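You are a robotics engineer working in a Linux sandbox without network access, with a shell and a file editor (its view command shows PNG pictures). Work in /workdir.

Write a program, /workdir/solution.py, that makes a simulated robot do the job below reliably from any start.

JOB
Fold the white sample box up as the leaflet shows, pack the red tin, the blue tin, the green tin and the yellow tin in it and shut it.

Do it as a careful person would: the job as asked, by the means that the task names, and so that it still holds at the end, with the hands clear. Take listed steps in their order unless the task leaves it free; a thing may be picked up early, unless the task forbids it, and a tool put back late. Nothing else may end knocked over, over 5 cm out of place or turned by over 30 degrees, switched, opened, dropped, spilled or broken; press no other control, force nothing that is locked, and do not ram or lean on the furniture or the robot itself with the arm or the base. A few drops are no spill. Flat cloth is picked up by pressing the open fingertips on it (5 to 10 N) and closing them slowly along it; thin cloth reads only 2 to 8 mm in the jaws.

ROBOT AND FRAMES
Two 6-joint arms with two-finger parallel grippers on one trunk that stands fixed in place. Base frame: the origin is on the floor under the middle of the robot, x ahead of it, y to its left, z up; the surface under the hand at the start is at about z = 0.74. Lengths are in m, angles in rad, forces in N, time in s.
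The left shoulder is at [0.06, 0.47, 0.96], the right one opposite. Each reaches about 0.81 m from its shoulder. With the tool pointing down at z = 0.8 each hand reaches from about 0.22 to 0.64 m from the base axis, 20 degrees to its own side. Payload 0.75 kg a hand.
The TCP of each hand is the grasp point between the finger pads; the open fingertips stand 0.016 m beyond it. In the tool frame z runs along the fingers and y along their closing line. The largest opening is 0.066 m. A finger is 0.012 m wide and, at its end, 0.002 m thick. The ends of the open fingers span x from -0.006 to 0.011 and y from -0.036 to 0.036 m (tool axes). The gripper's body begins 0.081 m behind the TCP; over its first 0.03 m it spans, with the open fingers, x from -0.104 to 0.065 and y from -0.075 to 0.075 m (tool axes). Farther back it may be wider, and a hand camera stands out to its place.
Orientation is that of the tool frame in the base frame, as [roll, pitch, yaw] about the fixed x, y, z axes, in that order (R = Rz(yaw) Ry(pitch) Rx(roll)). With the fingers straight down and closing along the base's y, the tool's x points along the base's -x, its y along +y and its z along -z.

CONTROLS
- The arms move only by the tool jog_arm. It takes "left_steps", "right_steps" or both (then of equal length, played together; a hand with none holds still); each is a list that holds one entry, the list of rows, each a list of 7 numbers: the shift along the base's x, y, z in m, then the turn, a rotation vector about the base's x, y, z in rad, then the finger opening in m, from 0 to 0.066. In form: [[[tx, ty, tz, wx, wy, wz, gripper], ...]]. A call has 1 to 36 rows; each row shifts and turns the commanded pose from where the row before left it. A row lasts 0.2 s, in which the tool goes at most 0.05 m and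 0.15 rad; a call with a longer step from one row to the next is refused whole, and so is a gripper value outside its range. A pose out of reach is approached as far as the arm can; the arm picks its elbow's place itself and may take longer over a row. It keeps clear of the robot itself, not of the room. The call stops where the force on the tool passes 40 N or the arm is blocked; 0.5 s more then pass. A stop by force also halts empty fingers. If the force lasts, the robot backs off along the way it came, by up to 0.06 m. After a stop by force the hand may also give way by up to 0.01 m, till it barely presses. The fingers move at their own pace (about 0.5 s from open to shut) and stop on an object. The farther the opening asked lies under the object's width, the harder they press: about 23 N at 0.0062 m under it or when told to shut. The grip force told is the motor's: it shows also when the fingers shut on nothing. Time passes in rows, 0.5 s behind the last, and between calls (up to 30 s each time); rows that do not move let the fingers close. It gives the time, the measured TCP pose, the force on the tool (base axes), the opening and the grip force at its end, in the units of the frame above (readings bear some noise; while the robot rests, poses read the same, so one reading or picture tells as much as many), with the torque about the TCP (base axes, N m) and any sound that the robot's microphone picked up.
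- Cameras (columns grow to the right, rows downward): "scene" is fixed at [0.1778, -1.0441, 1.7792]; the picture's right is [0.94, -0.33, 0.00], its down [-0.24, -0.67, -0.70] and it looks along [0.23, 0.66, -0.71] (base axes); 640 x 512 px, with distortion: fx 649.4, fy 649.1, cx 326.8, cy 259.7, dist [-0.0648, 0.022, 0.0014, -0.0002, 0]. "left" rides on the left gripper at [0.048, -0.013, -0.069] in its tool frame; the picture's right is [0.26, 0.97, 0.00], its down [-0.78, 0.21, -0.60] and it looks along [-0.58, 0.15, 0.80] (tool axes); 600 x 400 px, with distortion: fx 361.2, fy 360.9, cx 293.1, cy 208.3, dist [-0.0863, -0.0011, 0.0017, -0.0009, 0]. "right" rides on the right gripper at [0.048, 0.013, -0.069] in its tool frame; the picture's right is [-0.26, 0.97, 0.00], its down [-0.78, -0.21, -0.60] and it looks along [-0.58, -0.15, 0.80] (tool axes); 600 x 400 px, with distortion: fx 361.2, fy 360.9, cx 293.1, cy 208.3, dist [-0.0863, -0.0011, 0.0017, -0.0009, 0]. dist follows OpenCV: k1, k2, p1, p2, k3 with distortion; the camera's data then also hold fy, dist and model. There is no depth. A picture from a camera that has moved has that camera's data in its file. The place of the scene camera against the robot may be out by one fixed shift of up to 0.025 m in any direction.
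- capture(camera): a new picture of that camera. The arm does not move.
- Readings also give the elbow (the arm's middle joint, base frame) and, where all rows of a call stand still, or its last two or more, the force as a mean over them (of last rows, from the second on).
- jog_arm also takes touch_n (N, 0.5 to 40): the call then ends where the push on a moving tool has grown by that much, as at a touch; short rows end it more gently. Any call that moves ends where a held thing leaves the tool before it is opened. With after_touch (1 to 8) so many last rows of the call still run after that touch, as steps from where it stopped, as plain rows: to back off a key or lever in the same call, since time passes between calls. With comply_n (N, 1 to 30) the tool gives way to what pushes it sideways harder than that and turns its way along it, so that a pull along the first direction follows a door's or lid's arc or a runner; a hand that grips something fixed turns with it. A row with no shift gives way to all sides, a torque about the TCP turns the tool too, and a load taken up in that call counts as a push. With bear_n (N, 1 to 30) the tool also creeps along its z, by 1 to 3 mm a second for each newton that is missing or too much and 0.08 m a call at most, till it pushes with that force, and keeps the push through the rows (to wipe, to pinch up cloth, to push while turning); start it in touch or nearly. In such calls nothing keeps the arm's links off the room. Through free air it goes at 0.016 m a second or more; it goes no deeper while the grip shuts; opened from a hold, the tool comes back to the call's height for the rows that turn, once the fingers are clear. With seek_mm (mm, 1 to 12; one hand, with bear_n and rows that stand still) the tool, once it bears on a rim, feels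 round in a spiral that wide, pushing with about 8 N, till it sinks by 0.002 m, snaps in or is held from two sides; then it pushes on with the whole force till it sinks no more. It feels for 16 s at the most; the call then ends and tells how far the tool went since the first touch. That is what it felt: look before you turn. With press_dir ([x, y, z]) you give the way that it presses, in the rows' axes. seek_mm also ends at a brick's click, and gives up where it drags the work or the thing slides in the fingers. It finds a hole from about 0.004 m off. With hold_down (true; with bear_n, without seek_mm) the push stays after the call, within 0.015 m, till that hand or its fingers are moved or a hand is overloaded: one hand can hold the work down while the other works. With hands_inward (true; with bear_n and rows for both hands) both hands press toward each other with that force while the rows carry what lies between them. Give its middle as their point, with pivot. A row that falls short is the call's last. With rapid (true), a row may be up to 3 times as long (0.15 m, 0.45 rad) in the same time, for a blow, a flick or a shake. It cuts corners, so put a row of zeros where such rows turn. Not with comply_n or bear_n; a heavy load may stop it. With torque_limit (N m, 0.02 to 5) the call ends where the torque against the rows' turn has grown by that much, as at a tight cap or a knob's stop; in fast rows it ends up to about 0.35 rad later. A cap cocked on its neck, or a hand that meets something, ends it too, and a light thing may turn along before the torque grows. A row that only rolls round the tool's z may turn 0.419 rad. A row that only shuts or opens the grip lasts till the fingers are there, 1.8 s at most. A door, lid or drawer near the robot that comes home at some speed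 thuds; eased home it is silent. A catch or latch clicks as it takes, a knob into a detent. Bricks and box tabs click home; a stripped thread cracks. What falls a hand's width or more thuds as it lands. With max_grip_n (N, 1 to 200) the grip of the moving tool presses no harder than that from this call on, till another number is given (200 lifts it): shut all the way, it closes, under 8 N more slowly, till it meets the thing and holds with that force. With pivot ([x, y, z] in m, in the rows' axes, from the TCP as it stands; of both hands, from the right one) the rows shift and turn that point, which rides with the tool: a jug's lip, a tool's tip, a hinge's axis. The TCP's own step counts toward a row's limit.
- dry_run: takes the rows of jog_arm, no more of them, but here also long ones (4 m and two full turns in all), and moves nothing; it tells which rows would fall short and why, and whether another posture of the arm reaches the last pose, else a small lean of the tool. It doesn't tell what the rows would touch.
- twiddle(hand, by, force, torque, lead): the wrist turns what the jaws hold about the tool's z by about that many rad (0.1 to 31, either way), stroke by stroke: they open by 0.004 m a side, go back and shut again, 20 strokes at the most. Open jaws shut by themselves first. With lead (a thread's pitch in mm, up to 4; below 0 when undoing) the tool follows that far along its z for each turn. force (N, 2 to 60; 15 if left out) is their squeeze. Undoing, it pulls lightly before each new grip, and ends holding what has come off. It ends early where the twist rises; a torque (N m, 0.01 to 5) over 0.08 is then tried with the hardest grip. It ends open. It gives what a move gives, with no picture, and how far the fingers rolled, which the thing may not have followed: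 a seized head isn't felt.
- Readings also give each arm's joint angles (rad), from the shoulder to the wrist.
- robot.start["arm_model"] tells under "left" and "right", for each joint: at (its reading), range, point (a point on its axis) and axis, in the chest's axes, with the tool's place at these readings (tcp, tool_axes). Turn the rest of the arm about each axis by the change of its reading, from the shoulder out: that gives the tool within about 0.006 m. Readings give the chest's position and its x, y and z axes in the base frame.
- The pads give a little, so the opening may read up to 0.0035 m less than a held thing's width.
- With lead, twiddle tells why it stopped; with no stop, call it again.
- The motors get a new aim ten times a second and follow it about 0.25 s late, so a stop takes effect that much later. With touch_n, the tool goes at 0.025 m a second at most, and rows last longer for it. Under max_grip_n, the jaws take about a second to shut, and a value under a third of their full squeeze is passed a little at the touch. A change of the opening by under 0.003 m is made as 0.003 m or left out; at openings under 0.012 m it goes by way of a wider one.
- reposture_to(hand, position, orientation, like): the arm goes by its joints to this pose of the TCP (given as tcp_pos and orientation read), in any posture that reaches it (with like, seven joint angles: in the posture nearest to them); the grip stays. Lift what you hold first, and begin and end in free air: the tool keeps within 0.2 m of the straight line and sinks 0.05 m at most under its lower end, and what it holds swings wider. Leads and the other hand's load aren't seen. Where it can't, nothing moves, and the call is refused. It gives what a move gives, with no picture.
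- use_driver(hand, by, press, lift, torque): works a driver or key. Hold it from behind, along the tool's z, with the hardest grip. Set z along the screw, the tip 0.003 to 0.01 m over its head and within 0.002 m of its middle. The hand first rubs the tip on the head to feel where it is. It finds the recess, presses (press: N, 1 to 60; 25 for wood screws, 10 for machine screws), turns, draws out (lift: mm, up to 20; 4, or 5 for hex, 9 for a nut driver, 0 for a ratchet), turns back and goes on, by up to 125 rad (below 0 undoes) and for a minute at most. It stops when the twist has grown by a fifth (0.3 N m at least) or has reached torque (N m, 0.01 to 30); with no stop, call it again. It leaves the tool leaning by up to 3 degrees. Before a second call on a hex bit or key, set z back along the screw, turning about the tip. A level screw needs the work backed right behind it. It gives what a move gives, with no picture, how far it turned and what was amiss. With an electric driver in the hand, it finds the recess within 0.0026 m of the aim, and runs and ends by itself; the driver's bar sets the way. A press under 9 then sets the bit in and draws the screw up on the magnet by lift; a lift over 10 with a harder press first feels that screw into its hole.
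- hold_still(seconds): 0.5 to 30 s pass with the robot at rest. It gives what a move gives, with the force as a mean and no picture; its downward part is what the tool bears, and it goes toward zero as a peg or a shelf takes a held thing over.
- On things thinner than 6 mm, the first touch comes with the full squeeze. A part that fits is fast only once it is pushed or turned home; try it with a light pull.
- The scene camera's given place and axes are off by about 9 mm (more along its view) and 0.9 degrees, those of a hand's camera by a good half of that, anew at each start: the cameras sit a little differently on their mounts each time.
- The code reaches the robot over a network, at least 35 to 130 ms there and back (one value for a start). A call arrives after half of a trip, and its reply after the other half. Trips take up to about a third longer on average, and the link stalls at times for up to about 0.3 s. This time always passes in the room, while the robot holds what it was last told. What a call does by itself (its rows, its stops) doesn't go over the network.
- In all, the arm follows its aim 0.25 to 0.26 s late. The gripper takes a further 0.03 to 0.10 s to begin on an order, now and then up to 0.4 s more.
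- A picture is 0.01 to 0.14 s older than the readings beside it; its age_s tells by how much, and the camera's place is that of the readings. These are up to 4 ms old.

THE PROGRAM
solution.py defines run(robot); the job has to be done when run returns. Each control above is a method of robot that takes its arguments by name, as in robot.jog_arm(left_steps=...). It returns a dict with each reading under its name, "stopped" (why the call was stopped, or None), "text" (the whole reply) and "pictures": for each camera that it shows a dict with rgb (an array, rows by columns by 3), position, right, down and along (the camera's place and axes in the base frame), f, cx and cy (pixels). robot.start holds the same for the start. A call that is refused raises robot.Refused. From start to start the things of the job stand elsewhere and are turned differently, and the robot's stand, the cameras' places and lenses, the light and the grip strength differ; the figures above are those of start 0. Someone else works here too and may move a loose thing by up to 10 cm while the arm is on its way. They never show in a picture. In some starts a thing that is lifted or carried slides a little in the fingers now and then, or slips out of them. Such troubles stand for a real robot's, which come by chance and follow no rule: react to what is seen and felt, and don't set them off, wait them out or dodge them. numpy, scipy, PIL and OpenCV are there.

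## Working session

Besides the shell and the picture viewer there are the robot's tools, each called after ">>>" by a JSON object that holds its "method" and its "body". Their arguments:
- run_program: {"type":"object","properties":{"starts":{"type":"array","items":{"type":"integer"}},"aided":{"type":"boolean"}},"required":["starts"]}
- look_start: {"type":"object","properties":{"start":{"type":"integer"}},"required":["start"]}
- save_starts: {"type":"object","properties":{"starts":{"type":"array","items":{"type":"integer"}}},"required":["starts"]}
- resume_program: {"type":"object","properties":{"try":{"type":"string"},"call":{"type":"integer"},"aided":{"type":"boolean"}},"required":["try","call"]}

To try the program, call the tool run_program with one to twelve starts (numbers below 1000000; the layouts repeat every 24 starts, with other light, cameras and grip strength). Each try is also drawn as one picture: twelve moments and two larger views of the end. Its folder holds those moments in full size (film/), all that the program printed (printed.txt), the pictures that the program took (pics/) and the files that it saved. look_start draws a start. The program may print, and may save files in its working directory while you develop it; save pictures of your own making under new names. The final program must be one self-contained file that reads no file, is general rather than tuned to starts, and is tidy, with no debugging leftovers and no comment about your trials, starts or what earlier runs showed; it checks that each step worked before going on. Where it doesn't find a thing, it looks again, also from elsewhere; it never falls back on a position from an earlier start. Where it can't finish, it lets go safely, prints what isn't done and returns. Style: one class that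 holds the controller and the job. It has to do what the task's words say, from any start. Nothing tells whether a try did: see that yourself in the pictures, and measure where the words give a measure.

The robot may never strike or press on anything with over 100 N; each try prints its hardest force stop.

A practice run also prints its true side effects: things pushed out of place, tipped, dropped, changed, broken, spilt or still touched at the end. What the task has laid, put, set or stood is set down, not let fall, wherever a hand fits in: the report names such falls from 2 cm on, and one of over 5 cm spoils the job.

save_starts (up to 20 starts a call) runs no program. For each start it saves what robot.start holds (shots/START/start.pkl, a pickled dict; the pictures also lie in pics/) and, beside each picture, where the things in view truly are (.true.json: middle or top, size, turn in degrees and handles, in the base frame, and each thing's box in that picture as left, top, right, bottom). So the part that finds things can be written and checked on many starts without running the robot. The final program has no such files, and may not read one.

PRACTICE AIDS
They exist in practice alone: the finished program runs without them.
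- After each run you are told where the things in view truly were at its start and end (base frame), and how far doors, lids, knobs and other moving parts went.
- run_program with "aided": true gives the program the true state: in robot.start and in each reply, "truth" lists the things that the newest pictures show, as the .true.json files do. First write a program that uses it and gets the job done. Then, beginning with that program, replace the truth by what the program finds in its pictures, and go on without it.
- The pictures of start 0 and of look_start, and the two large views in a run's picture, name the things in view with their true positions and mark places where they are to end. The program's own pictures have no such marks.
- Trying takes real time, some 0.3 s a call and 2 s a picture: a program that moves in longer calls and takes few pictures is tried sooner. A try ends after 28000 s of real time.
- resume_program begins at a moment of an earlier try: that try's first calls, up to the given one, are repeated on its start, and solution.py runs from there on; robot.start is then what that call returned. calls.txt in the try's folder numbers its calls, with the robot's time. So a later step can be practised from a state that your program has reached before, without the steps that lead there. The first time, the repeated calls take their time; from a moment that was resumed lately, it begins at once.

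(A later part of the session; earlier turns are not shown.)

```bash
cd /workdir && ls dev old && wc -l dev/*.py
```

```text
dev:
a1.py
a2.py
a3.py
a4.py
a5.py
a6.py
a7.py
a8.py
base.py
build.py
core.py
creep.py
devtail.py
e1.py
e2.py
e3.py
ed.py
f.sh
fake.py
final.py
fits.pkl
fold.py
job.py
kin.py
lab.py
lg.py
model.py
n.sh
pack.py
plan.py
q.sh
qf.sh
r1.py
r2.py
r3.py
r5.py
replay.py
see.py
show.py
t1.py
t2.py
tp.py
vis.py
x1.py
x10.py
x2.py
x3.py
x4.py
x5.py
x6.py
x7.py
x8.py
x9.py
xa.py
xb.py
xc.py
xd.py
xlib.py

old:
a1.py
a2.py
a3.py
a4.py
a5.py
a6.py
a7.py
a8.py
base.py
build.py
core.py
devtail.py
e1.py
e2.py
e3.py
fake.py
fold.py
job.py
kin.py
lab.py
model.py
plan.py
see.py
see_050.py
show.py
t1.py
t2.py
tidy1.py
vis.py
x1.py
x10.py
x2.py
x3.py
x4.py
x5.py
x6.py
x7.py
x8.py
x9.py
xlib.py
    17 dev/a1.py
    21 dev/a2.py
    32 dev/a3.py
    51 dev/a4.py
    28 dev/a5.py
    18 dev/a6.py
    27 dev/a7.py
     9 dev/a8.py
    79 dev/base.py
    12 dev/build.py
   340 dev/core.py
     8 dev/creep.py
   128 dev/devtail.py
    29 dev/e1.py
    20 dev/e2.py
    30 dev/e3.py
     4 dev/ed.py
    49 dev/fake.py
     9 dev/final.py
   610 dev/fold.py
   115 dev/job.py
    14 dev/kin.py
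    37 dev/lab.py
     7 dev/lg.py
    70 dev/model.py
   232 dev/pack.py
   135 dev/plan.py
    36 dev/r1.py
    15 dev/r2.py
    13 dev/r3.py
    19 dev/r5.py
    22 dev/replay.py
   484 dev/see.py
     7 dev/show.py
    17 dev/t1.py
    21 dev/t2.py
    13 dev/tp.py
    27 dev/vis.py
    12 dev/x1.py
    20 dev/x10.py
    30 dev/x2.py
    15 dev/x3.py
    10 dev/x4.py
     6 dev/x5.py
    17 dev/x6.py
    35 dev/x7.py
    22 dev/x8.py
    20 dev/x9.py
    16 dev/xa.py
     6 dev/xb.py
     5 dev/xc.py
    18 dev/xd.py
   158 dev/xlib.py
  3195 total
```

```bash
cd /workdir && cat dev/core.py
```

```text
"""Folds the white sample box, packs the four tins in it and shuts it."""
import contextlib
import functools
import itertools
import re

import cv2
import numpy as np
from scipy.optimize import least_squares
from scipy.spatial.transform import Rotation

HANDS = ("left", "right")
OTHER = {"left": "right", "right": "left"}
SIDE = {"left": 1, "right": -1}
X, Y, Z = np.eye(3)
TABLE = 0.74
OPEN = 0.066
ROW = 0.2
HOLD = 15  # N with which a hand holds the box down
BENCH = (0.392, -0.005)  # where both hands reach every part of the box

# The arm: links, joint ranges, the hand camera's mount and the middle of the fingertips (tool axes).
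SHOULDER = {hand: np.array([0.06, 0.47 * SIDE[hand], 0.96]) for hand in HANDS}
UPPER_ARM = np.array([0.05955, 0.0, 0.3])
FOREARM = 0.3
WRIST_TO_TCP = 0.19974
JOINT_LOW = np.array([-3.0, -1.7, 0.27, -2.9, 0.25, -3.0])
JOINT_HIGH = np.array([3.0, 1.21, 3.0, 2.9, 2.17, 3.0])
BENT = 0.6  # the elbow's angle from which the arm is well clear of its full stretch
SOFTNESS = np.array([0.37, 0.31, 0.16, 0.7, 0.7, 0.5])  # degrees per N m
CAMERA_PLACE = {hand: np.array([0.0477, -0.0126 * SIDE[hand], -0.0692]) for hand in HANDS}
CAMERA_TURN = {"left": np.radians([-31.15, -23.98, 72.48]), "right": np.radians([-25.67, -33.36, 100.85])}
TIP = np.array([0.004, 0.0, 0.0151])
CORNER = 0.0047
# The hand's body as blocks (middle, half size) from the fingertips: rail, camera bar and wrist.
BODY = np.array([[[-0.002, 0, -0.105], [0.018, 0.072, 0.017]],
                 [[-0.025, 0, -0.122], [0.087, 0.024, 0.03]],
                 [[-0.004, 0, -0.185], [0.033, 0.036, 0.065]]])
# Spread of an arm's unknowns: joint zeros, its foot's shift and lean, its camera's shift and turn.
ARM_SPREAD = np.r_[[0.03] * 6, [0.005] * 3, [0.004] * 2, [0.006] * 3, [0.008] * 3]

# The blank in mm, as it lies flat: x runs to its right side, y to the lid. Each panel has a parent,
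# a point on its crease, the crease's axis and the right half (or right one of a pair) of its outline.
CARD = 0.003
BLANK = (
    ("floor", None, (0, 0), (1, 0), [(91.5, -81.5), (91.5, 81.5)]),
    ("side*", "floor", (91.5, 0), (0, -1), [(91.5, -78.3), (130.8, -78.3), (130.8, 78.3), (91.5, 78.3)]),
    ("front ear*", "side*", (0, -78.3), (-1, 0),
     [(94.7, -127.5), (118.6, -127.5), (128.9, -108.5), (128.9, -78.3), (94.7, -78.3)]),
    ("back ear*", "side*", (0, 78.3), (1, 0), [(94.5, 78.3), (128.5, 78.3), (128.5, 104), (118.4, 124), (94.5, 124)]),
    ("front", "floor", (0, -81.5), (-1, 0), [(91.5, -120.5), (91.5, -81.5)]),
    ("rim", "front", (0, -120.5), (-1, 0), [(87.3, -127.5), (87.3, -120.5)]),
    ("inner", "rim", (0, -127.5), (-1, 0), [(85, -163), (87.3, -127.5)]),
    ("back", "floor", (0, 81.5), (1, 0), [(91.5, 81.5), (91.5, 120.5)]),
    ("lid", "back", (0, 120.5), (1, 0), [(87.2, 120.5), (87.2, 271), (80, 274)]),
    ("wing*", "lid", (87.2, 0), (0, -1),
     [(87.2, 126), (94.5, 128.2), (101.5, 134), (109, 144), (117.3, 160), (117.3, 253), (87.2, 265)]),
    ("flap", "lid", (0, 274), (1, 0), [(80, 274), (71, 300.5)]),
)
TAB = [(33, -163), (34, -166), (65, -166), (66, -163)]
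SLOT = [(32, -72.5), (68, -72.5), (68, -76.5), (32, -76.5)]
FRONT = ("front", "rim", "inner")
LOCKED = ({"front": 89, "rim": 82, "inner": 97}
          | {f"{name} {which}": 90 for name in ("side", "front ear") for which in HANDS})
# Stages of rolling the front: its three angles, and the backing fingertip's height and distance from it in mm.
ROLL = ((85, 42, 8, 30, 4), (86, 60, 10, 26, 3), (86, 78, 12, 22, 2), (86, 95, 14, 20, 2), (87, 97, 28, 18, 1),
        (88, 96, 42, 17, 1))
CLOSE_ROLL = ((84, 10, 70, 26, 2), (87, 12, 90, 26, 1), *3 * [(89, 15, 108, 25, 0)], *4 * [(90, 20, 120, 23, 0)],
              *4 * [(90, 40, 115, 20, 0)], *10 * [(90, 65, 108, 18, 0)])
# Its last stages, with the fingers straight down: their height and opening in mm, and their push in N.
ROLL_END = ((15, 26, 4), (5.5, 26, 3), (5.5, 26, 3), (5.5, 26, 0), (6, 21, -1), (6, 21, -1), (7, 17, -2), (7, 17, -2),
            (7, 13, -2), (7, 10, 0))
# Creases that are searched for together in the pictures: least and greatest angle and step in degrees.
CREASE_SEARCHES = (*({f"side {which}": (-4, 130, 2)} for which in HANDS),
                   *({f"{end} ear {which}": (-80, 130, 2)} for end in ("front", "back") for which in HANDS),
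                   {"front": (0, 96, 3), "rim": (2, 82, 20), "inner": (-10, 98, 4)},
                   {"back": (0, 93, 3), "lid": (-6, 102, 1.5)},
                   *({name: (-80, 140, 2)} for name in ("wing left", "wing right", "flap")))

# Each tin's hue, the hue's reach, its least saturation and its place in the box in mm.
TINS = {"red": (0, 16, 0.42, (-40, 31)), "blue": (222, 22, 0.5, (40, 31)),
        "green": (138, 28, 0.35, (-40, -25)), "yellow": (45, 12, 0.6, (40, -25))}
ROUND, IN_PART = 0.8, 0.45  # share of its circle that a tin fills when it shows whole, and in part
TIN_LID, TIN_GRIP, CARRY = TABLE + 0.018, TABLE + 0.0095, TABLE + 0.056


class Unfinished(Exception):
    """A step could not be done."""


class Stopped(Unfinished):
    """The robot stopped a move."""


class Hemmed(Unfinished):
    """A hand has no room for a move."""


class BoxPacker:
    """The controller and the job."""

    def __init__(self, robot):
        self.robot = robot
        self.reading = robot.start
        self.calibration = {hand: np.zeros(len(ARM_SPREAD)) for hand in HANDS}
        self.aim = {hand: self.joints(hand) for hand in HANDS}
        self.goal = {hand: self.joints(hand) for hand in HANDS}
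        self.way = {hand: np.ones(6) for hand in HANDS}
        self.remainder = {hand: np.zeros(6) for hand in HANDS}
        self.astray, self.touched = (), ()
        self.carrying, self.clicks = False, 0
        self.tins, self.bench = {}, np.array(BENCH)
        self.grip = {hand: OPEN for hand in HANDS}
        self.force = {hand: np.zeros(3) for hand in HANDS}
        self.effort = dict.fromkeys(HANDS, 1.0)
        self.leaflet_foot = 0.6
        self.build_blank()
        self.box_place = np.array([0.0, 0.0, TABLE + CARD / 2])
        self.box_axes = np.eye(3)
        self.fold = np.zeros(len(self.names))

    # ------------------------------------------------------------------ kinematics

    @staticmethod
    def turn(vector):
        """Matrix of a rotation vector."""
        x, y, z = vector
        angle = np.sqrt(x * x + y * y + z * z) + 1e-12
        cross = np.array([[0, -z, y], [z, 0, -x], [-y, x, 0]]) / angle
        return np.eye(3) + np.sin(angle) * cross + (1 - np.cos(angle)) * cross @ cross

    @staticmethod
    def turn_vector(matrix):
        return Rotation.from_matrix(matrix).as_rotvec()

    @staticmethod
    def unit(vector):
        return np.asarray(vector, float) / (np.linalg.norm(vector, axis=-1, keepdims=True) + 1e-12)

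    def pointing(self, azimuth, tilt, roll=0.0):
        """Tool axes with the fingers tilted from straight down toward an azimuth (degrees)."""
        azimuth, tilt, roll = np.radians([azimuth, tilt, roll])
        return self.turn(Z * azimuth) @ self.turn(Y * (np.pi - tilt)) @ self.turn(Z * roll)

    def tool_axes(self, along, closing):
        """Tool axes with the fingers along one way and closing as nearly as can be along another."""
        across = self.unit(np.cross(closing, along))
        return np.column_stack([across, np.cross(self.unit(along), across), self.unit(along)])

    def links(self, hand, q):
        """Elbow, wrist, TCP, tool axes and joint axes for the joint angles q."""
        frames = [np.eye(3)]
        for axis, angle in zip((Z, Y, Y, Z, Y, Z), q):
            frames.append(frames[-1] @ self.turn(axis * angle))
        elbow = SHOULDER[hand] + frames[2] @ UPPER_ARM
        wrist = elbow + frames[3][:, 2] * FOREARM
        axes = np.array([frame[:, column] for frame, column in zip(frames, (2, 1, 1, 2, 1, 2))])
        return elbow, wrist, wrist + frames[6][:, 2] * WRIST_TO_TCP, frames[6], axes

    def solve(self, hand, tcp, axes):
        """Joint angles for a TCP pose; out of reach, the elbow's angle lies under its range."""
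        wrist = tcp - WRIST_TO_TCP * axes[:, 2] - SHOULDER[hand]
        upper, crank = np.linalg.norm(UPPER_ARM), np.arctan2(UPPER_ARM[0], UPPER_ARM[2])
        cosine = (wrist @ wrist - upper ** 2 - FOREARM ** 2) / (2 * upper * FOREARM)
        bend = np.arccos(np.clip(cosine, -1, 1))
        waist = np.arctan2(wrist[1], wrist[0])
        shoulder = (np.arctan2(np.hypot(*wrist[:2]), wrist[2]) - crank
                    - np.arctan2(FOREARM * np.sin(bend), upper + FOREARM * np.cos(bend)))
        rest = (self.turn(Z * waist) @ self.turn(Y * (shoulder + bend + crank))).T @ axes
        return np.array([waist, shoulder, bend + crank - max(cosine - 1, 0), np.arctan2(rest[1, 2], rest[0, 2]),
                         np.arccos(np.clip(rest[2, 2], -1, 1)), np.arctan2(rest[2, 1], -rest[2, 0])])

    def joints(self, hand):
        """Joint angles as read; the TCP reading tells them more finely than the encoders do."""
        axes = Rotation.from_euler("xyz", self.reading[hand + "_orientation"]).as_matrix()
        return self.solve(hand, np.array(self.reading[hand + "_tcp_pos"]), axes)

    def tip(self, hand, q=None, calibration=None):
        """True place and axes of the fingertips for read joint angles."""
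        c = self.calibration[hand] if calibration is None else calibration
        _, _, tcp, axes, _ = self.links(hand, (self.joints(hand) if q is None else q) + c[:6])
        lean = self.turn([c[9], c[10], 0])
        return SHOULDER[hand] + c[6:9] + lean @ (tcp + axes @ TIP - SHOULDER[hand]), lean @ axes

    def joints_for(self, hand, place, axes):
        """The joint readings at which the fingertips truly have this pose."""
        c = self.calibration[hand]
        back = self.turn([c[9], c[10], 0]).T
        tcp = SHOULDER[hand] + back @ (place - axes @ TIP - SHOULDER[hand] - c[6:9])
        return self.solve(hand, tcp, back @ axes) - c[:6]

    def camera(self, hand, q=None, calibration=None):
        """True place and axes (right, down, along) of a hand's camera."""
        c = self.calibration[hand] if calibration is None else calibration
        place, axes = self.tip(hand, q, c)
        return (place + axes @ (CAMERA_PLACE[hand] + c[11:14] - TIP),
                axes @ self.turn(c[14:17]) @ self.turn(CAMERA_TURN[hand]))

    @staticmethod
    def joint_room(q):
        """How far the joints are from the ends of their ranges; negative beyond them."""
        return min(np.min(q - JOINT_LOW), np.min(JOINT_HIGH - q))

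    # ------------------------------------------------------------------ motion

    def call(self, name, **arguments):
        reply = getattr(self.robot, name)(**arguments)
        if "left_tcp_pos" in reply:
            self.reading = reply
        self.clicks += str(reply.get("heard")).count("click")
        return reply

    def lead(self, hand, q, way, force):
        """How far the joints' aims must lead them against weight and friction, and to bear on things."""
        elbow, wrist, tcp, axes, joint_axes = self.links(hand, q)
        shoulder = SHOULDER[hand]
        pivots = np.array([shoulder, shoulder, elbow, wrist, wrist, wrist])
        load = np.zeros(6)
        for mass, place, bearers in ((0.79, shoulder + 0.85 * (elbow - shoulder), 2),
                                     (0.73, elbow + 0.62 * (wrist - elbow), 3),
                                     (0.71, wrist + axes @ [-0.02, 0, 0.1], 6)):
            arm = place - pivots
            load[:bearers] += 9.81 * mass * (arm[:, 0] * joint_axes[:, 1] - arm[:, 1] * joint_axes[:, 0])[:bearers]
        sag = load * [0, 0.19, 0.09, 0.7, 0.7, 0.5]
        sag -= np.cross(joint_axes, tcp + axes @ TIP - pivots) @ force * SOFTNESS
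        friction = np.abs(load) * [0, 0.10, 0, 0, 0, 0] + [0.17, 0.25, 0.4, 0.15, 0.25, 0.2]
        return np.radians(way * friction - sag)

    def drive(self, tracks, rest=0, **options):
        """Plays tracks of (joint angles, opening, force), one row each, with sag and friction allowed for."""
        tracks = {hand: [(self.goal[hand], self.grip[hand], self.force[hand])] for hand in self.astray} | tracks
        count = max(len(track) for track in tracks.values()) + rest
        aims = [{} for _ in range(count)]
        for hand, track in tracks.items():
            extreme = self.goal[hand]
            for aim, (q, grip, force) in zip(aims, track + track[-1:] * count):
                change = (q - extreme) * self.way[hand]
                self.way[hand] = np.where(change < -0.0012, -self.way[hand], self.way[hand])
                extreme = np.where((change > 0) | (change < -0.0012), q, extreme)
                lead = self.lead(hand, q, self.way[hand], self.effort[hand] * force)
                aim[hand] = np.clip(q + lead, JOINT_LOW - 0.05, JOINT_HIGH + 0.005), grip
            self.goal[hand], self.grip[hand], self.force[hand] = track[-1]
        self.play(aims, options)

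    def play(self, aims, options):
        """Sends the arms through their aims; goes on after a stop that only says that card left the fingers."""
        self.astray = ()
        while aims:
            rows, sent, sources = {hand: [] for hand in aims[0]}, dict(self.aim), []
            for number, aim in enumerate(aims):
                for step in self.steps_to(aim, sent)[:36 - len(sources)]:
                    for hand, q in step.items():
                        rows[hand].append(self.rounded(hand, self.row(hand, sent[hand], q)) + [float(aim[hand][1])])
                    sent.update(step)
                    sources.append(number)
            reply = self.call("jog_arm", **{hand + "_steps": [rows[hand]] for hand in rows}, **options)
            stop = reply["stopped"] or next((key for key in reply if "out of reach" in key), None)
            if not stop:
                self.aim = sent
                whole = all(np.allclose(sent[hand], q) for hand, (q, _) in aims[sources[-1]].items())
                aims = aims[sources[-1] + whole:]
                continue
            before = dict(self.aim)
            for hand in HANDS:
                self.take_over(hand)
            row = re.search(r"in row (\d+)", reply["text"])
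            if self.carrying or "held thing" not in stop or not row:
                self.astray = HANDS
                for hand in rows:
                    spared = f"({OTHER[hand]} hand)" in stop
                    self.effort[hand] *= 1 if spared else 0.85
                    if spared and self.force[hand][2] == -HOLD:
                        self.force[hand] = -HOLD * Z
                    else:
                        self.goal[hand], self.force[hand] = self.joints(hand), 0 * Z
                raise Stopped(stop)
            aims = [{hand: (before[hand], self.grip[hand]) for hand in HANDS} | aim
                    for aim in aims[sources[int(row.group(1)) - 1]:]]

    def take_over(self, hand):
        """Sets the arm's aim so that it stays where it stands, and the aim is known."""
        q = np.clip(self.joints(hand), JOINT_LOW, JOINT_HIGH)
        self.aim[hand] = q + self.lead(hand, q, 0, 0 * Z)
        _, _, tcp, axes, _ = self.links(hand, self.aim[hand])
        try:
            self.call("reposture_to", hand=hand, position=tcp.tolist(), like=self.reading[hand + "_joint angles"],
                      orientation=Rotation.from_matrix(axes).as_euler("xyz").tolist())
        except self.robot.Refused:
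            self.aim[hand] = q

    def steps_to(self, aim, start):
        """The way to an aim in as few equal steps as the rows' limits allow."""
        for parts in itertools.count(1):
            steps = [{hand: start[hand] + (q - start[hand]) * k / parts for hand, (q, _) in aim.items()}
                     for k in range(parts + 1)]
            rows = [self.row(hand, a[hand], b[hand]) for a, b in zip(steps, steps[1:]) for hand in aim]
            if np.all(np.linalg.norm(np.reshape(rows, (-1, 2, 3)), axis=2) < [0.049, 0.148]):
                return steps[1:]

    def row(self, hand, start, end):
        (here, here_axes), (there, there_axes) = (self.links(hand, q)[2:4] for q in (start, end))
        return np.r_[there - here, self.turn_vector(there_axes @ here_axes.T)]

    def rounded(self, hand, row):
        """A row as finely as the robot takes it; what is rounded off is added to the next one."""
        exact = row + self.remainder[hand]
        self.remainder[hand] = exact - exact.round(4)
        return exact.round(4).tolist()

    def line(self, hand, poses, step):
        """Track along straight lines through poses of (place, axes[, opening[, force]])."""
        last, track = (*self.tip(hand, self.goal[hand]), self.grip[hand], self.force[hand]), []
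        for pose in poses:
            pose = tuple(pose) + last[len(pose):]
            shift, twist, push = pose[0] - last[0], self.turn_vector(pose[1] @ last[1].T), pose[3] - last[3]
            count = int(np.max(np.linalg.norm([shift, twist, push], axis=1) / [step, min(20 * step, 0.13), 6])) + 1
            for share in np.arange(1, count + 1) / count:
                q = self.joints_for(hand, last[0] + share * shift, self.turn(share * twist) @ last[1])
                track.append((q, pose[2], last[3] + share * push))
            last = pose
        return track

    def move(self, hand, *poses, step=0.006, **options):
        """Moves the fingertips in straight lines; step is the way per row."""
        self.drive({hand: self.line(hand, poses, step)}, **options)

    def press(self, hand, force):
        """Changes the force with which a hand bears on what it touches."""
        self.move(hand, (*self.tip(hand, self.goal[hand]), self.grip[hand], force))

    def swing(self, hand, stations, grip):
        """Track through joint-angle stations in free air, slowing toward the end."""
        q, track = self.goal[hand], []
        for station in stations:
            way = np.linalg.norm(self.tip(hand, station)[0] - self.tip(hand, q)[0])
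            count = int(max(way / 0.035, np.abs(station - q).max() / 0.125)) + 1
            track += [(q + (station - q) * k / count, grip, 0 * Z) for k in range(1, count + 1)]
            q = station
        before = track[-2][0] if len(track) > 1 else self.goal[hand]
        return track[:-1] + [(before + (q - before) * share, grip, 0 * Z) for share in (0.6, 0.9, 1.0)]
```

```bash
cd /workdir && sed -n 1,330p dev/fold.py
```

```text
    # ------------------------------------------------------------------ handling the box

    @staticmethod
    def finger_at(point, axes, toward, opening=OPEN):
        """The pose that has one fingertip at a point and the other one toward a direction from it."""
        return point + axes[:, 1] * np.sign(axes[:, 1] @ toward) * opening / 2, axes, opening

    def corner_at(self, point, axes, toward, opening=OPEN):
        """The pose that has the lower corner of one fingertip at a point."""
        return self.finger_at(point + CORNER * axes[:, 0] * np.sign(axes[2, 0]), axes, toward, opening)

    @staticmethod
    def shifted(pose, shift):
        return pose[0] + shift, *pose[1:3], 0 * Z

    @staticmethod
    def dwell(pose, seconds):
        return [pose] * round(seconds / ROW)

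    def work(self, hand, poses, step=0.006, **options):
        """Moves one hand while the other one, if it holds the box down, bears against its pushes."""
        holder = OTHER[hand]
        tracks = {hand: self.line(hand, poses, step)}
        if self.force[holder][2] == -HOLD:
            tracks[holder] = [(self.goal[holder], self.grip[holder], -HOLD * Z - force * [0.7, 0.7, 0])
                              for _, _, force in tracks[hand]]
        self.drive(tracks, **options)

    def perform(self, hand, wishes, path, step=0.006, moving=None):
        """Goes to the start of path(axes) and along it, with the first wished axes that suit; returns them."""
        axes = self.choose(hand, wishes, path, moving)
        poses = path(axes)
        self.travel(hand, *poses[0][:3])
        self.work(hand, poses[1:], step)
        return axes

    def lift_off(self, hand, height=0.05):
        place, axes = self.tip(hand, self.goal[hand])
        self.move(hand, (place, axes, self.grip[hand], 0 * Z), (place + 0.006 * Z, axes), (place + height * Z, axes),
                  step=0.012)

    def back_off(self, first):
        """After a stop, lets go of the card and draws the hands back along their fingers, but for one that holds."""
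        for hand in (first, OTHER[first]):
            place, axes = self.tip(hand)
            near = self.free_gap(hand, self.joints(hand), self.grip[hand], self.card_points()) < 0.02
            if near and not self.force[hand].any():
                opening = min(self.reading[hand + "_grip_width"] + 0.012 * (hand == first), OPEN)
                with contextlib.suppress(Stopped):
                    self.move(hand, *self.dwell((place, axes, max(opening, 0), 0 * Z), 0.6),
                              (place - 0.04 * axes[:, 2] + 0.01 * Z, axes))

    def dragging(self, places, axes):
        """Poses that come down on the card with the shut fingers, drag it through some places and rise again."""
        pulls = 3.5 * self.unit(np.gradient(places, axis=0))
        first, last = (places[0], axes, 0, -7 * Z), (places[-1], axes, 0, -7 * Z)
        return [self.shifted(first, 0.06 * Z), self.shifted(first, 0.006 * Z), self.shifted(first, 0),
                *self.dwell(first, 0.6), *((place, axes, 0, pull - 7 * Z) for place, pull in zip(places, pulls)),
                *self.dwell(last, 0.6), self.shifted(last, 0), self.shifted(last, 0.06 * Z)]

    def reaching(self, hand, place, tilt):
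        """Tool axes that lean away from a hand's shoulder toward a place, the best first."""
        x, y, _ = place - SHOULDER[hand]
        return self.around(np.degrees(np.arctan2(y, x) - self.box_yaw()), tilt, (30, 20))

    def slide_blank(self):
        """Drags the blank under the fingertips, by both its ends, to its working place."""
        middle, yaw = self.at(0, 0, 2), self.box_yaw()
        shift = np.r_[self.bench - middle[:2], 0]
        shares = np.linspace(0, 1, int((np.linalg.norm(shift) + 0.25 * abs(yaw)) / 0.005) + 4)
        corners = [self.on("inner", (x, -166, -1.5)) for x in (-85, 85)]
        flat = all(z < TABLE + 0.009 and y > self.bench[1] - 0.2 for _, y, z in corners)
        tracks = {}
        self.park("left")
        for hand, y in (("right", -142 if flat else -20), ("left", 260)):
            places = [middle + shift * [share, min(1.5 * share, 1), 0]
                      + self.turn(-Z * yaw * share) @ (self.at(0, y, 2) - middle) for share in shares]
            path = functools.partial(self.dragging, np.array(places))
            poses = path(self.choose(hand, self.reaching(hand, np.mean(places, axis=0), 25), path))
            self.travel(hand, *poses[0][:3])
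            tracks[hand] = self.line(hand, poses[1:], 0.01)
        self.drive(tracks)

    def slide_tray(self):
        """Draws the box by its locked front wall to its working place."""
        place, back = self.at(0, -78, 24), self.turn(-Z * self.box_yaw())
        end = np.r_[self.bench, self.box_place[2]] + back @ (place - self.box_place)

        def path(axes):
            return [(place + 0.04 * Z, axes, 0.035), (place, axes, 0.035), *self.dwell((place, axes, 0.006), 1),
                    *self.dwell((end, back @ axes, 0.006), 0.6), *self.dwell((end, back @ axes, 0.035), 1),
                    (end + 0.04 * Z, back @ axes, 0.035)]

        self.park("left")
        self.perform("right", self.around(0, 10, (0, 10)), path)

    def in_place(self, allowed):
        return np.abs(self.box_place[:2] - self.bench).max() < allowed and abs(self.box_yaw()) < 7 * allowed

    def place_box(self, hand, allowed=0.014):
        """Looks at the box, and slides it to its working place, square to the robot, if it is not there."""
        for more in (0, 0, 0.003, 0.006, 0.01, 0.015):
            self.park(OTHER[hand])
            self.look(hand)
            if self.in_place(allowed + more):
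                return
            try:
                self.slide_tray() if self.front_rolled() else self.slide_blank()
                self.box_place, self.box_axes = np.r_[self.bench, TABLE + CARD / 2], np.eye(3)
            except Stopped:
                self.back_off("right")
        raise Unfinished("the box could not be slid to where both hands reach it")

    def holds(self, hand, x, y):
        miss = np.abs(self.tip(hand)[0] - self.at(x, y, 5))
        return self.force[hand].any() and np.all(miss < [0.015, 0.015, 0.008]) and abs(self.box_yaw()) < 0.18

    def hold(self, hand, x, y):
        """Holds the box's floor down with the shut fingers."""
        if self.holds(hand, x, y):
            return
        if self.force[OTHER[hand]].any():
            self.clear()
        self.park(OTHER[hand])
        if self.force[hand].any():
            self.lift_off(hand, 0.07)
        self.place_box(hand)
        self.park(OTHER[hand])
        place = self.at(x, y, 2)
        self.perform(hand, self.around(-80 * SIDE[hand], 40),
                     lambda axes: [(place + height * Z, axes, 0) for height in (0.06, 0.006, 0.002, 0)], 0.01)
        self.press(hand, -HOLD * Z)

    def pull_cloth(self, hand, place):
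        """Pinches the cloth beside the blank and pulls it away, the harder the longer it sticks."""
        def path(axes):
            pinch = [(place, axes, opening, -5 * Z) for opening in np.linspace(OPEN, 0, 8)]
            return [self.shifted(pinch[0], 0.07 * (X + Z)), self.shifted(pinch[0], 0.05 * Z),
                    self.shifted(pinch[0], 0.008 * Z), *self.dwell(pinch[0], 0.6), *pinch, *self.dwell(pinch[-1], 1),
                    self.shifted(pinch[-1], 0.006 * Z)]

        axes = self.perform(hand, self.around(-20 * SIDE[hand], 45, (20, 15)), path, 0.008)
        for number, pull in enumerate(np.linspace(4, 16, 14)):
            x = self.tip(hand)[0][0]
            if x < place[0] + 0.06:
                aim = np.array([x + 0.01, place[1] + 0.008 * (-1) ** number, TABLE + 0.012])
                self.work(hand, self.dwell((aim, axes, 0, pull * (X + 0.25 * Z)), 0.6))
        here = self.tip(hand)[0]
        self.work(hand, [*self.dwell((here, axes, OPEN, 0 * Z), 1), (here + 0.07 * Z, axes)])

    def free_blank(self):
        """Pulls a cloth that lies on the blank's far edge, or under it, back to its own side of the table."""
        for _ in range(7):
            self.park("right")
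            self.look("left")
            views = []
            for y, azimuth in ((150, -10), (50, -35), (-40, -50)):
                self.point_camera("left", self.at(130, y, 0), azimuth, 25, 0.3)
                views.append(self.snap("left"))
            cloth, apart = self.find_cloth(views)
            bare = cloth[apart > 0.016]
            if np.sum(apart < 0.012) < 3 or not len(bare):
                return
            nearest = np.argsort(np.linalg.norm(bare - cloth[apart.argmin()], axis=1))[:20]
            x, y, _ = self.in_box(bare[nearest].mean(0))
            hand = "left" if y > -10 else "right"
            try:
                self.hold(OTHER[hand], -50, np.clip(y, -50, 50))
                self.look(hand)
                self.pull_cloth(hand, self.at(x, y, 2))
            except Stopped:
                self.back_off(hand)
            self.clear()

    def achieve(self, what, hand, spot, panels, plan, *arguments, tries=6, effort=1.0):
        """With the box held down at a spot, looks at it and does to some panels what plan() names, till that is None.

        A move that has to be repeated is made with more force, and one that was stopped with less.
        """
        self.effort, last = {hand: effort, OTHER[hand]: 1.0}, None
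        for attempt in range(tries + 1):
            try:
                self.hold(OTHER[hand], *spot)
                self.look(hand, panels)
                action = plan()
                if action is None:
                    return
                if attempt < tries and self.holds(OTHER[hand], *spot):
                    self.effort[hand] *= 1.12 if action == last else 1
                    self.touched, last = panels, action
                    action(hand, *arguments)
            except Stopped:
                last = None
                self.back_off(hand)
        raise Unfinished(what)

    # ------------------------------------------------------------------ sides and ears

    def side_wishes(self, hand, sign, tilt=30):
        lean = self.turn(self.box_axes[:, 1] * np.radians(6 * sign))
        return [lean @ axes for axes in self.around(-90 * SIDE[hand], tilt, (0, 10))]

    def pry_side(self, hand, name, sign):
        """Eases a flat side's edge off the table with a fingertip, then takes it lower and lifts it slowly."""
        inward = -sign * self.box_axes[:, 0]
        self.effort[hand] = min(self.effort[hand], 1.15)

        def pose(axes, depth, angle, push=0, lift=0):
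            point = self.on(name, (sign * (130.8 - depth), -48, -1.5), angle)
            return *self.corner_at(point, axes, inward), self.panel_axes(name, angle) @ [-sign * push, 0, lift]

        def stages(axes, first, last, count):
            return [pose(axes, *stage) for stage in np.linspace(first, last, count)]

        def path(axes):
            first, last = pose(axes, -6, 0), pose(axes, 0, 35)
            take = [*self.dwell(first, 0.6), *self.dwell(pose(axes, -5, 0, 0, -4), 0.6),
                    *self.dwell(pose(axes, 1, 0, 11, -3), 1.2)]
            return [self.shifted(first, 0.02 * Z), *take, *self.dwell(pose(axes, 1, 7, 10, 3.5), 1.2),
                    *stages(axes, (1, 6, 8, 1), (-5, 5, 0, 0), 8), *take, *self.dwell(pose(axes, 1, 8, 11, 4), 0.8),
                    *stages(axes, (1, 16, 11, 5.5), (1, 46, 11, 8), 60), *self.dwell(pose(axes, 1, 46, 11, 8), 2),
                    last, self.shifted(last, 0.008 * Z - 0.025 * inward)]

        self.perform(hand, self.side_wishes(hand, sign, 40), path, 0.003)
        self.expect({name: 22})

    def sweep_side(self, hand, name, sign):
        """Sweeps a side that is off the table past upright with the inside of a finger."""
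        inward, now = -sign * self.box_axes[:, 0], self.angle(name)

        def pose(axes, angle, push=0):
            point = self.on(name, (sign * 130.8, -45, -1.5), angle) - 0.012 * Z
            if angle > 90:
                point = self.on(name, (sign * 118.8, -45, -1.5), angle)
            point[2] = max(point[2], TABLE + 0.001)
            return *self.finger_at(point, axes, inward), push * self.face(name, max(angle, 60))

        def path(axes):
            first = pose(axes, now)
            return [self.shifted(first, 0.03 * Z - 0.009 * inward),
                    *self.dwell(self.shifted(first, -0.009 * inward), 0.6), first,
                    *(pose(axes, angle, 5) for angle in np.linspace(now, 125, 10)), *self.dwell(pose(axes, 125, 5), 1),
                    pose(axes, 90), pose(axes, 50), self.shifted(pose(axes, 50), 0.035 * Z)]

        self.perform(hand, self.side_wishes(hand, sign), path, 0.005)
        self.expect({name: 65})

    def crease_side(self, hand, name, sign):
        """Presses a side nearly flat onto the floor, so that it springs back to upright."""
        inward, now = -sign * self.box_axes[:, 0], self.angle(name)

        def pose(axes, angle, push=0, off=0):
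            point = self.on(name, (sign * 121, -45, -1.5), angle) - off * inward
            return *self.corner_at(point, axes, inward, 0.02 + off), push * self.face(name, angle)

        def path(axes):
            first, last = pose(axes, now, 0, 0.012), pose(axes, 85, 0, 0.008)
            return [self.shifted(first, 0.03 * Z), first, pose(axes, max(now, 90), 2),
                    pose(axes, 120, 4), *(pose(axes, *stage) for stage in np.linspace((135, 5), (160, 12), 25)),
                    *self.dwell(pose(axes, 160, 12), 5), pose(axes, 135), pose(axes, 100), pose(axes, 85), last,
                    self.shifted(last, 0.03 * Z)]

        ears = name.replace("side", "front ear"), name.replace("side", "back ear")
        self.touched += ears
        self.perform(hand, self.side_wishes(hand, sign), path, 0.005)
        self.expect({name: 90} | dict.fromkeys(ears, -40))

    def lift_side(self, which):
        name = "side " + which
        self.achieve(f"the {which} side does not come off the table", "right", (0, -35), (name,),
                     lambda: self.pry_side if self.angle(name) < 11 else None, name, -SIDE[which],
                     tries=8, effort=1.0 if which == "left" else 0.75)

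    def fold_side(self, which):
        name = "side " + which

        def plan():
            return self.sweep_side if self.angle(name) < 50 else self.crease_side if self.angle(name) < 84 else None

        self.achieve(f"the {which} side is not upright", "right", (0, -3), (name,), plan, name, -SIDE[which])

    def turn_ear(self, hand, name, side):
        """Pinches an ear from above and turns it well past square."""
        x, y = np.sign(self.outlines[self.names.index(name)].mean(0))
        first = max(self.angle(name), -10)

        def pose(axes, ear, wall, opening=0.001):
            return (self.on(name, (x * 119, y * 105, 0), {name: ear, side: wall}),
                    axes @ self.turn(-Z * np.radians(x * y * max(ear, -10))), opening)

        def path(axes):
            start, end = pose(axes, self.angle(name), self.angle(side), 0.04), pose(axes, 85, 90, 0.03)
            return [self.shifted(start, 0.03 * Z), *self.dwell(start, 0.4),
                    *self.dwell(pose(axes, first, self.angle(side)), 0.8),
                    *(pose(axes, ear, 84) for ear in np.linspace(first, 148, 9)[1:]),
                    *self.dwell(pose(axes, 148, 84), 4), pose(axes, 125, 85), pose(axes, 105, 86), pose(axes, 85, 90),
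                    *self.dwell(end, 0.8), self.shifted(end, 0.03 * Z)]

        away = self.unit((self.on(name, (x * 119, y * 78, 0)) - SHOULDER[hand]) * [1, 1, 0])
        wishes = [self.tool_axes(lean * away - Z, self.box_axes[:, 0]) for lean in (0, 0.05, 0.1, 0.15)]
        self.perform(hand, wishes, path)
        self.expect({name: 85})

    def fold_ear(self, end, which):
        name, side = f"{end} ear {which}", "side " + which
        hand, spot = ("right", (30, 62)) if end == "front" else ("left", (30, -58))
        self.achieve(f"the {which} {end} ear is not folded in", hand, spot, (name, side),
                     lambda: self.turn_ear if self.angle(name) < 74 else None, name, side, tries=4)

    # ------------------------------------------------------------------ the double front wall

    @staticmethod
    def front_at(angles):
        return dict(zip(FRONT, angles))

    def front_rolled(self):
        return self.angle("front") > 78 and sum(self.angle(name) for name in FRONT) > 150

    def pry_front(self, hand):
        """Lifts the inner wall's edge off the table by the grip of a fingertip's corner."""
        inward = self.box_axes[:, 1]

        def pose(axes, depth, angle, push=0, lift=0):
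            angles = self.front_at((0, 0.55 * angle, 0.45 * angle))
            return (*self.corner_at(self.on("inner", (0, depth - 163, -1.5), angles), axes, inward),
                    self.panel_axes("inner", angles) @ [0, push, lift])

        def path(axes):
            first, last = pose(axes, -6, 0), pose(axes, 1, 70)
```

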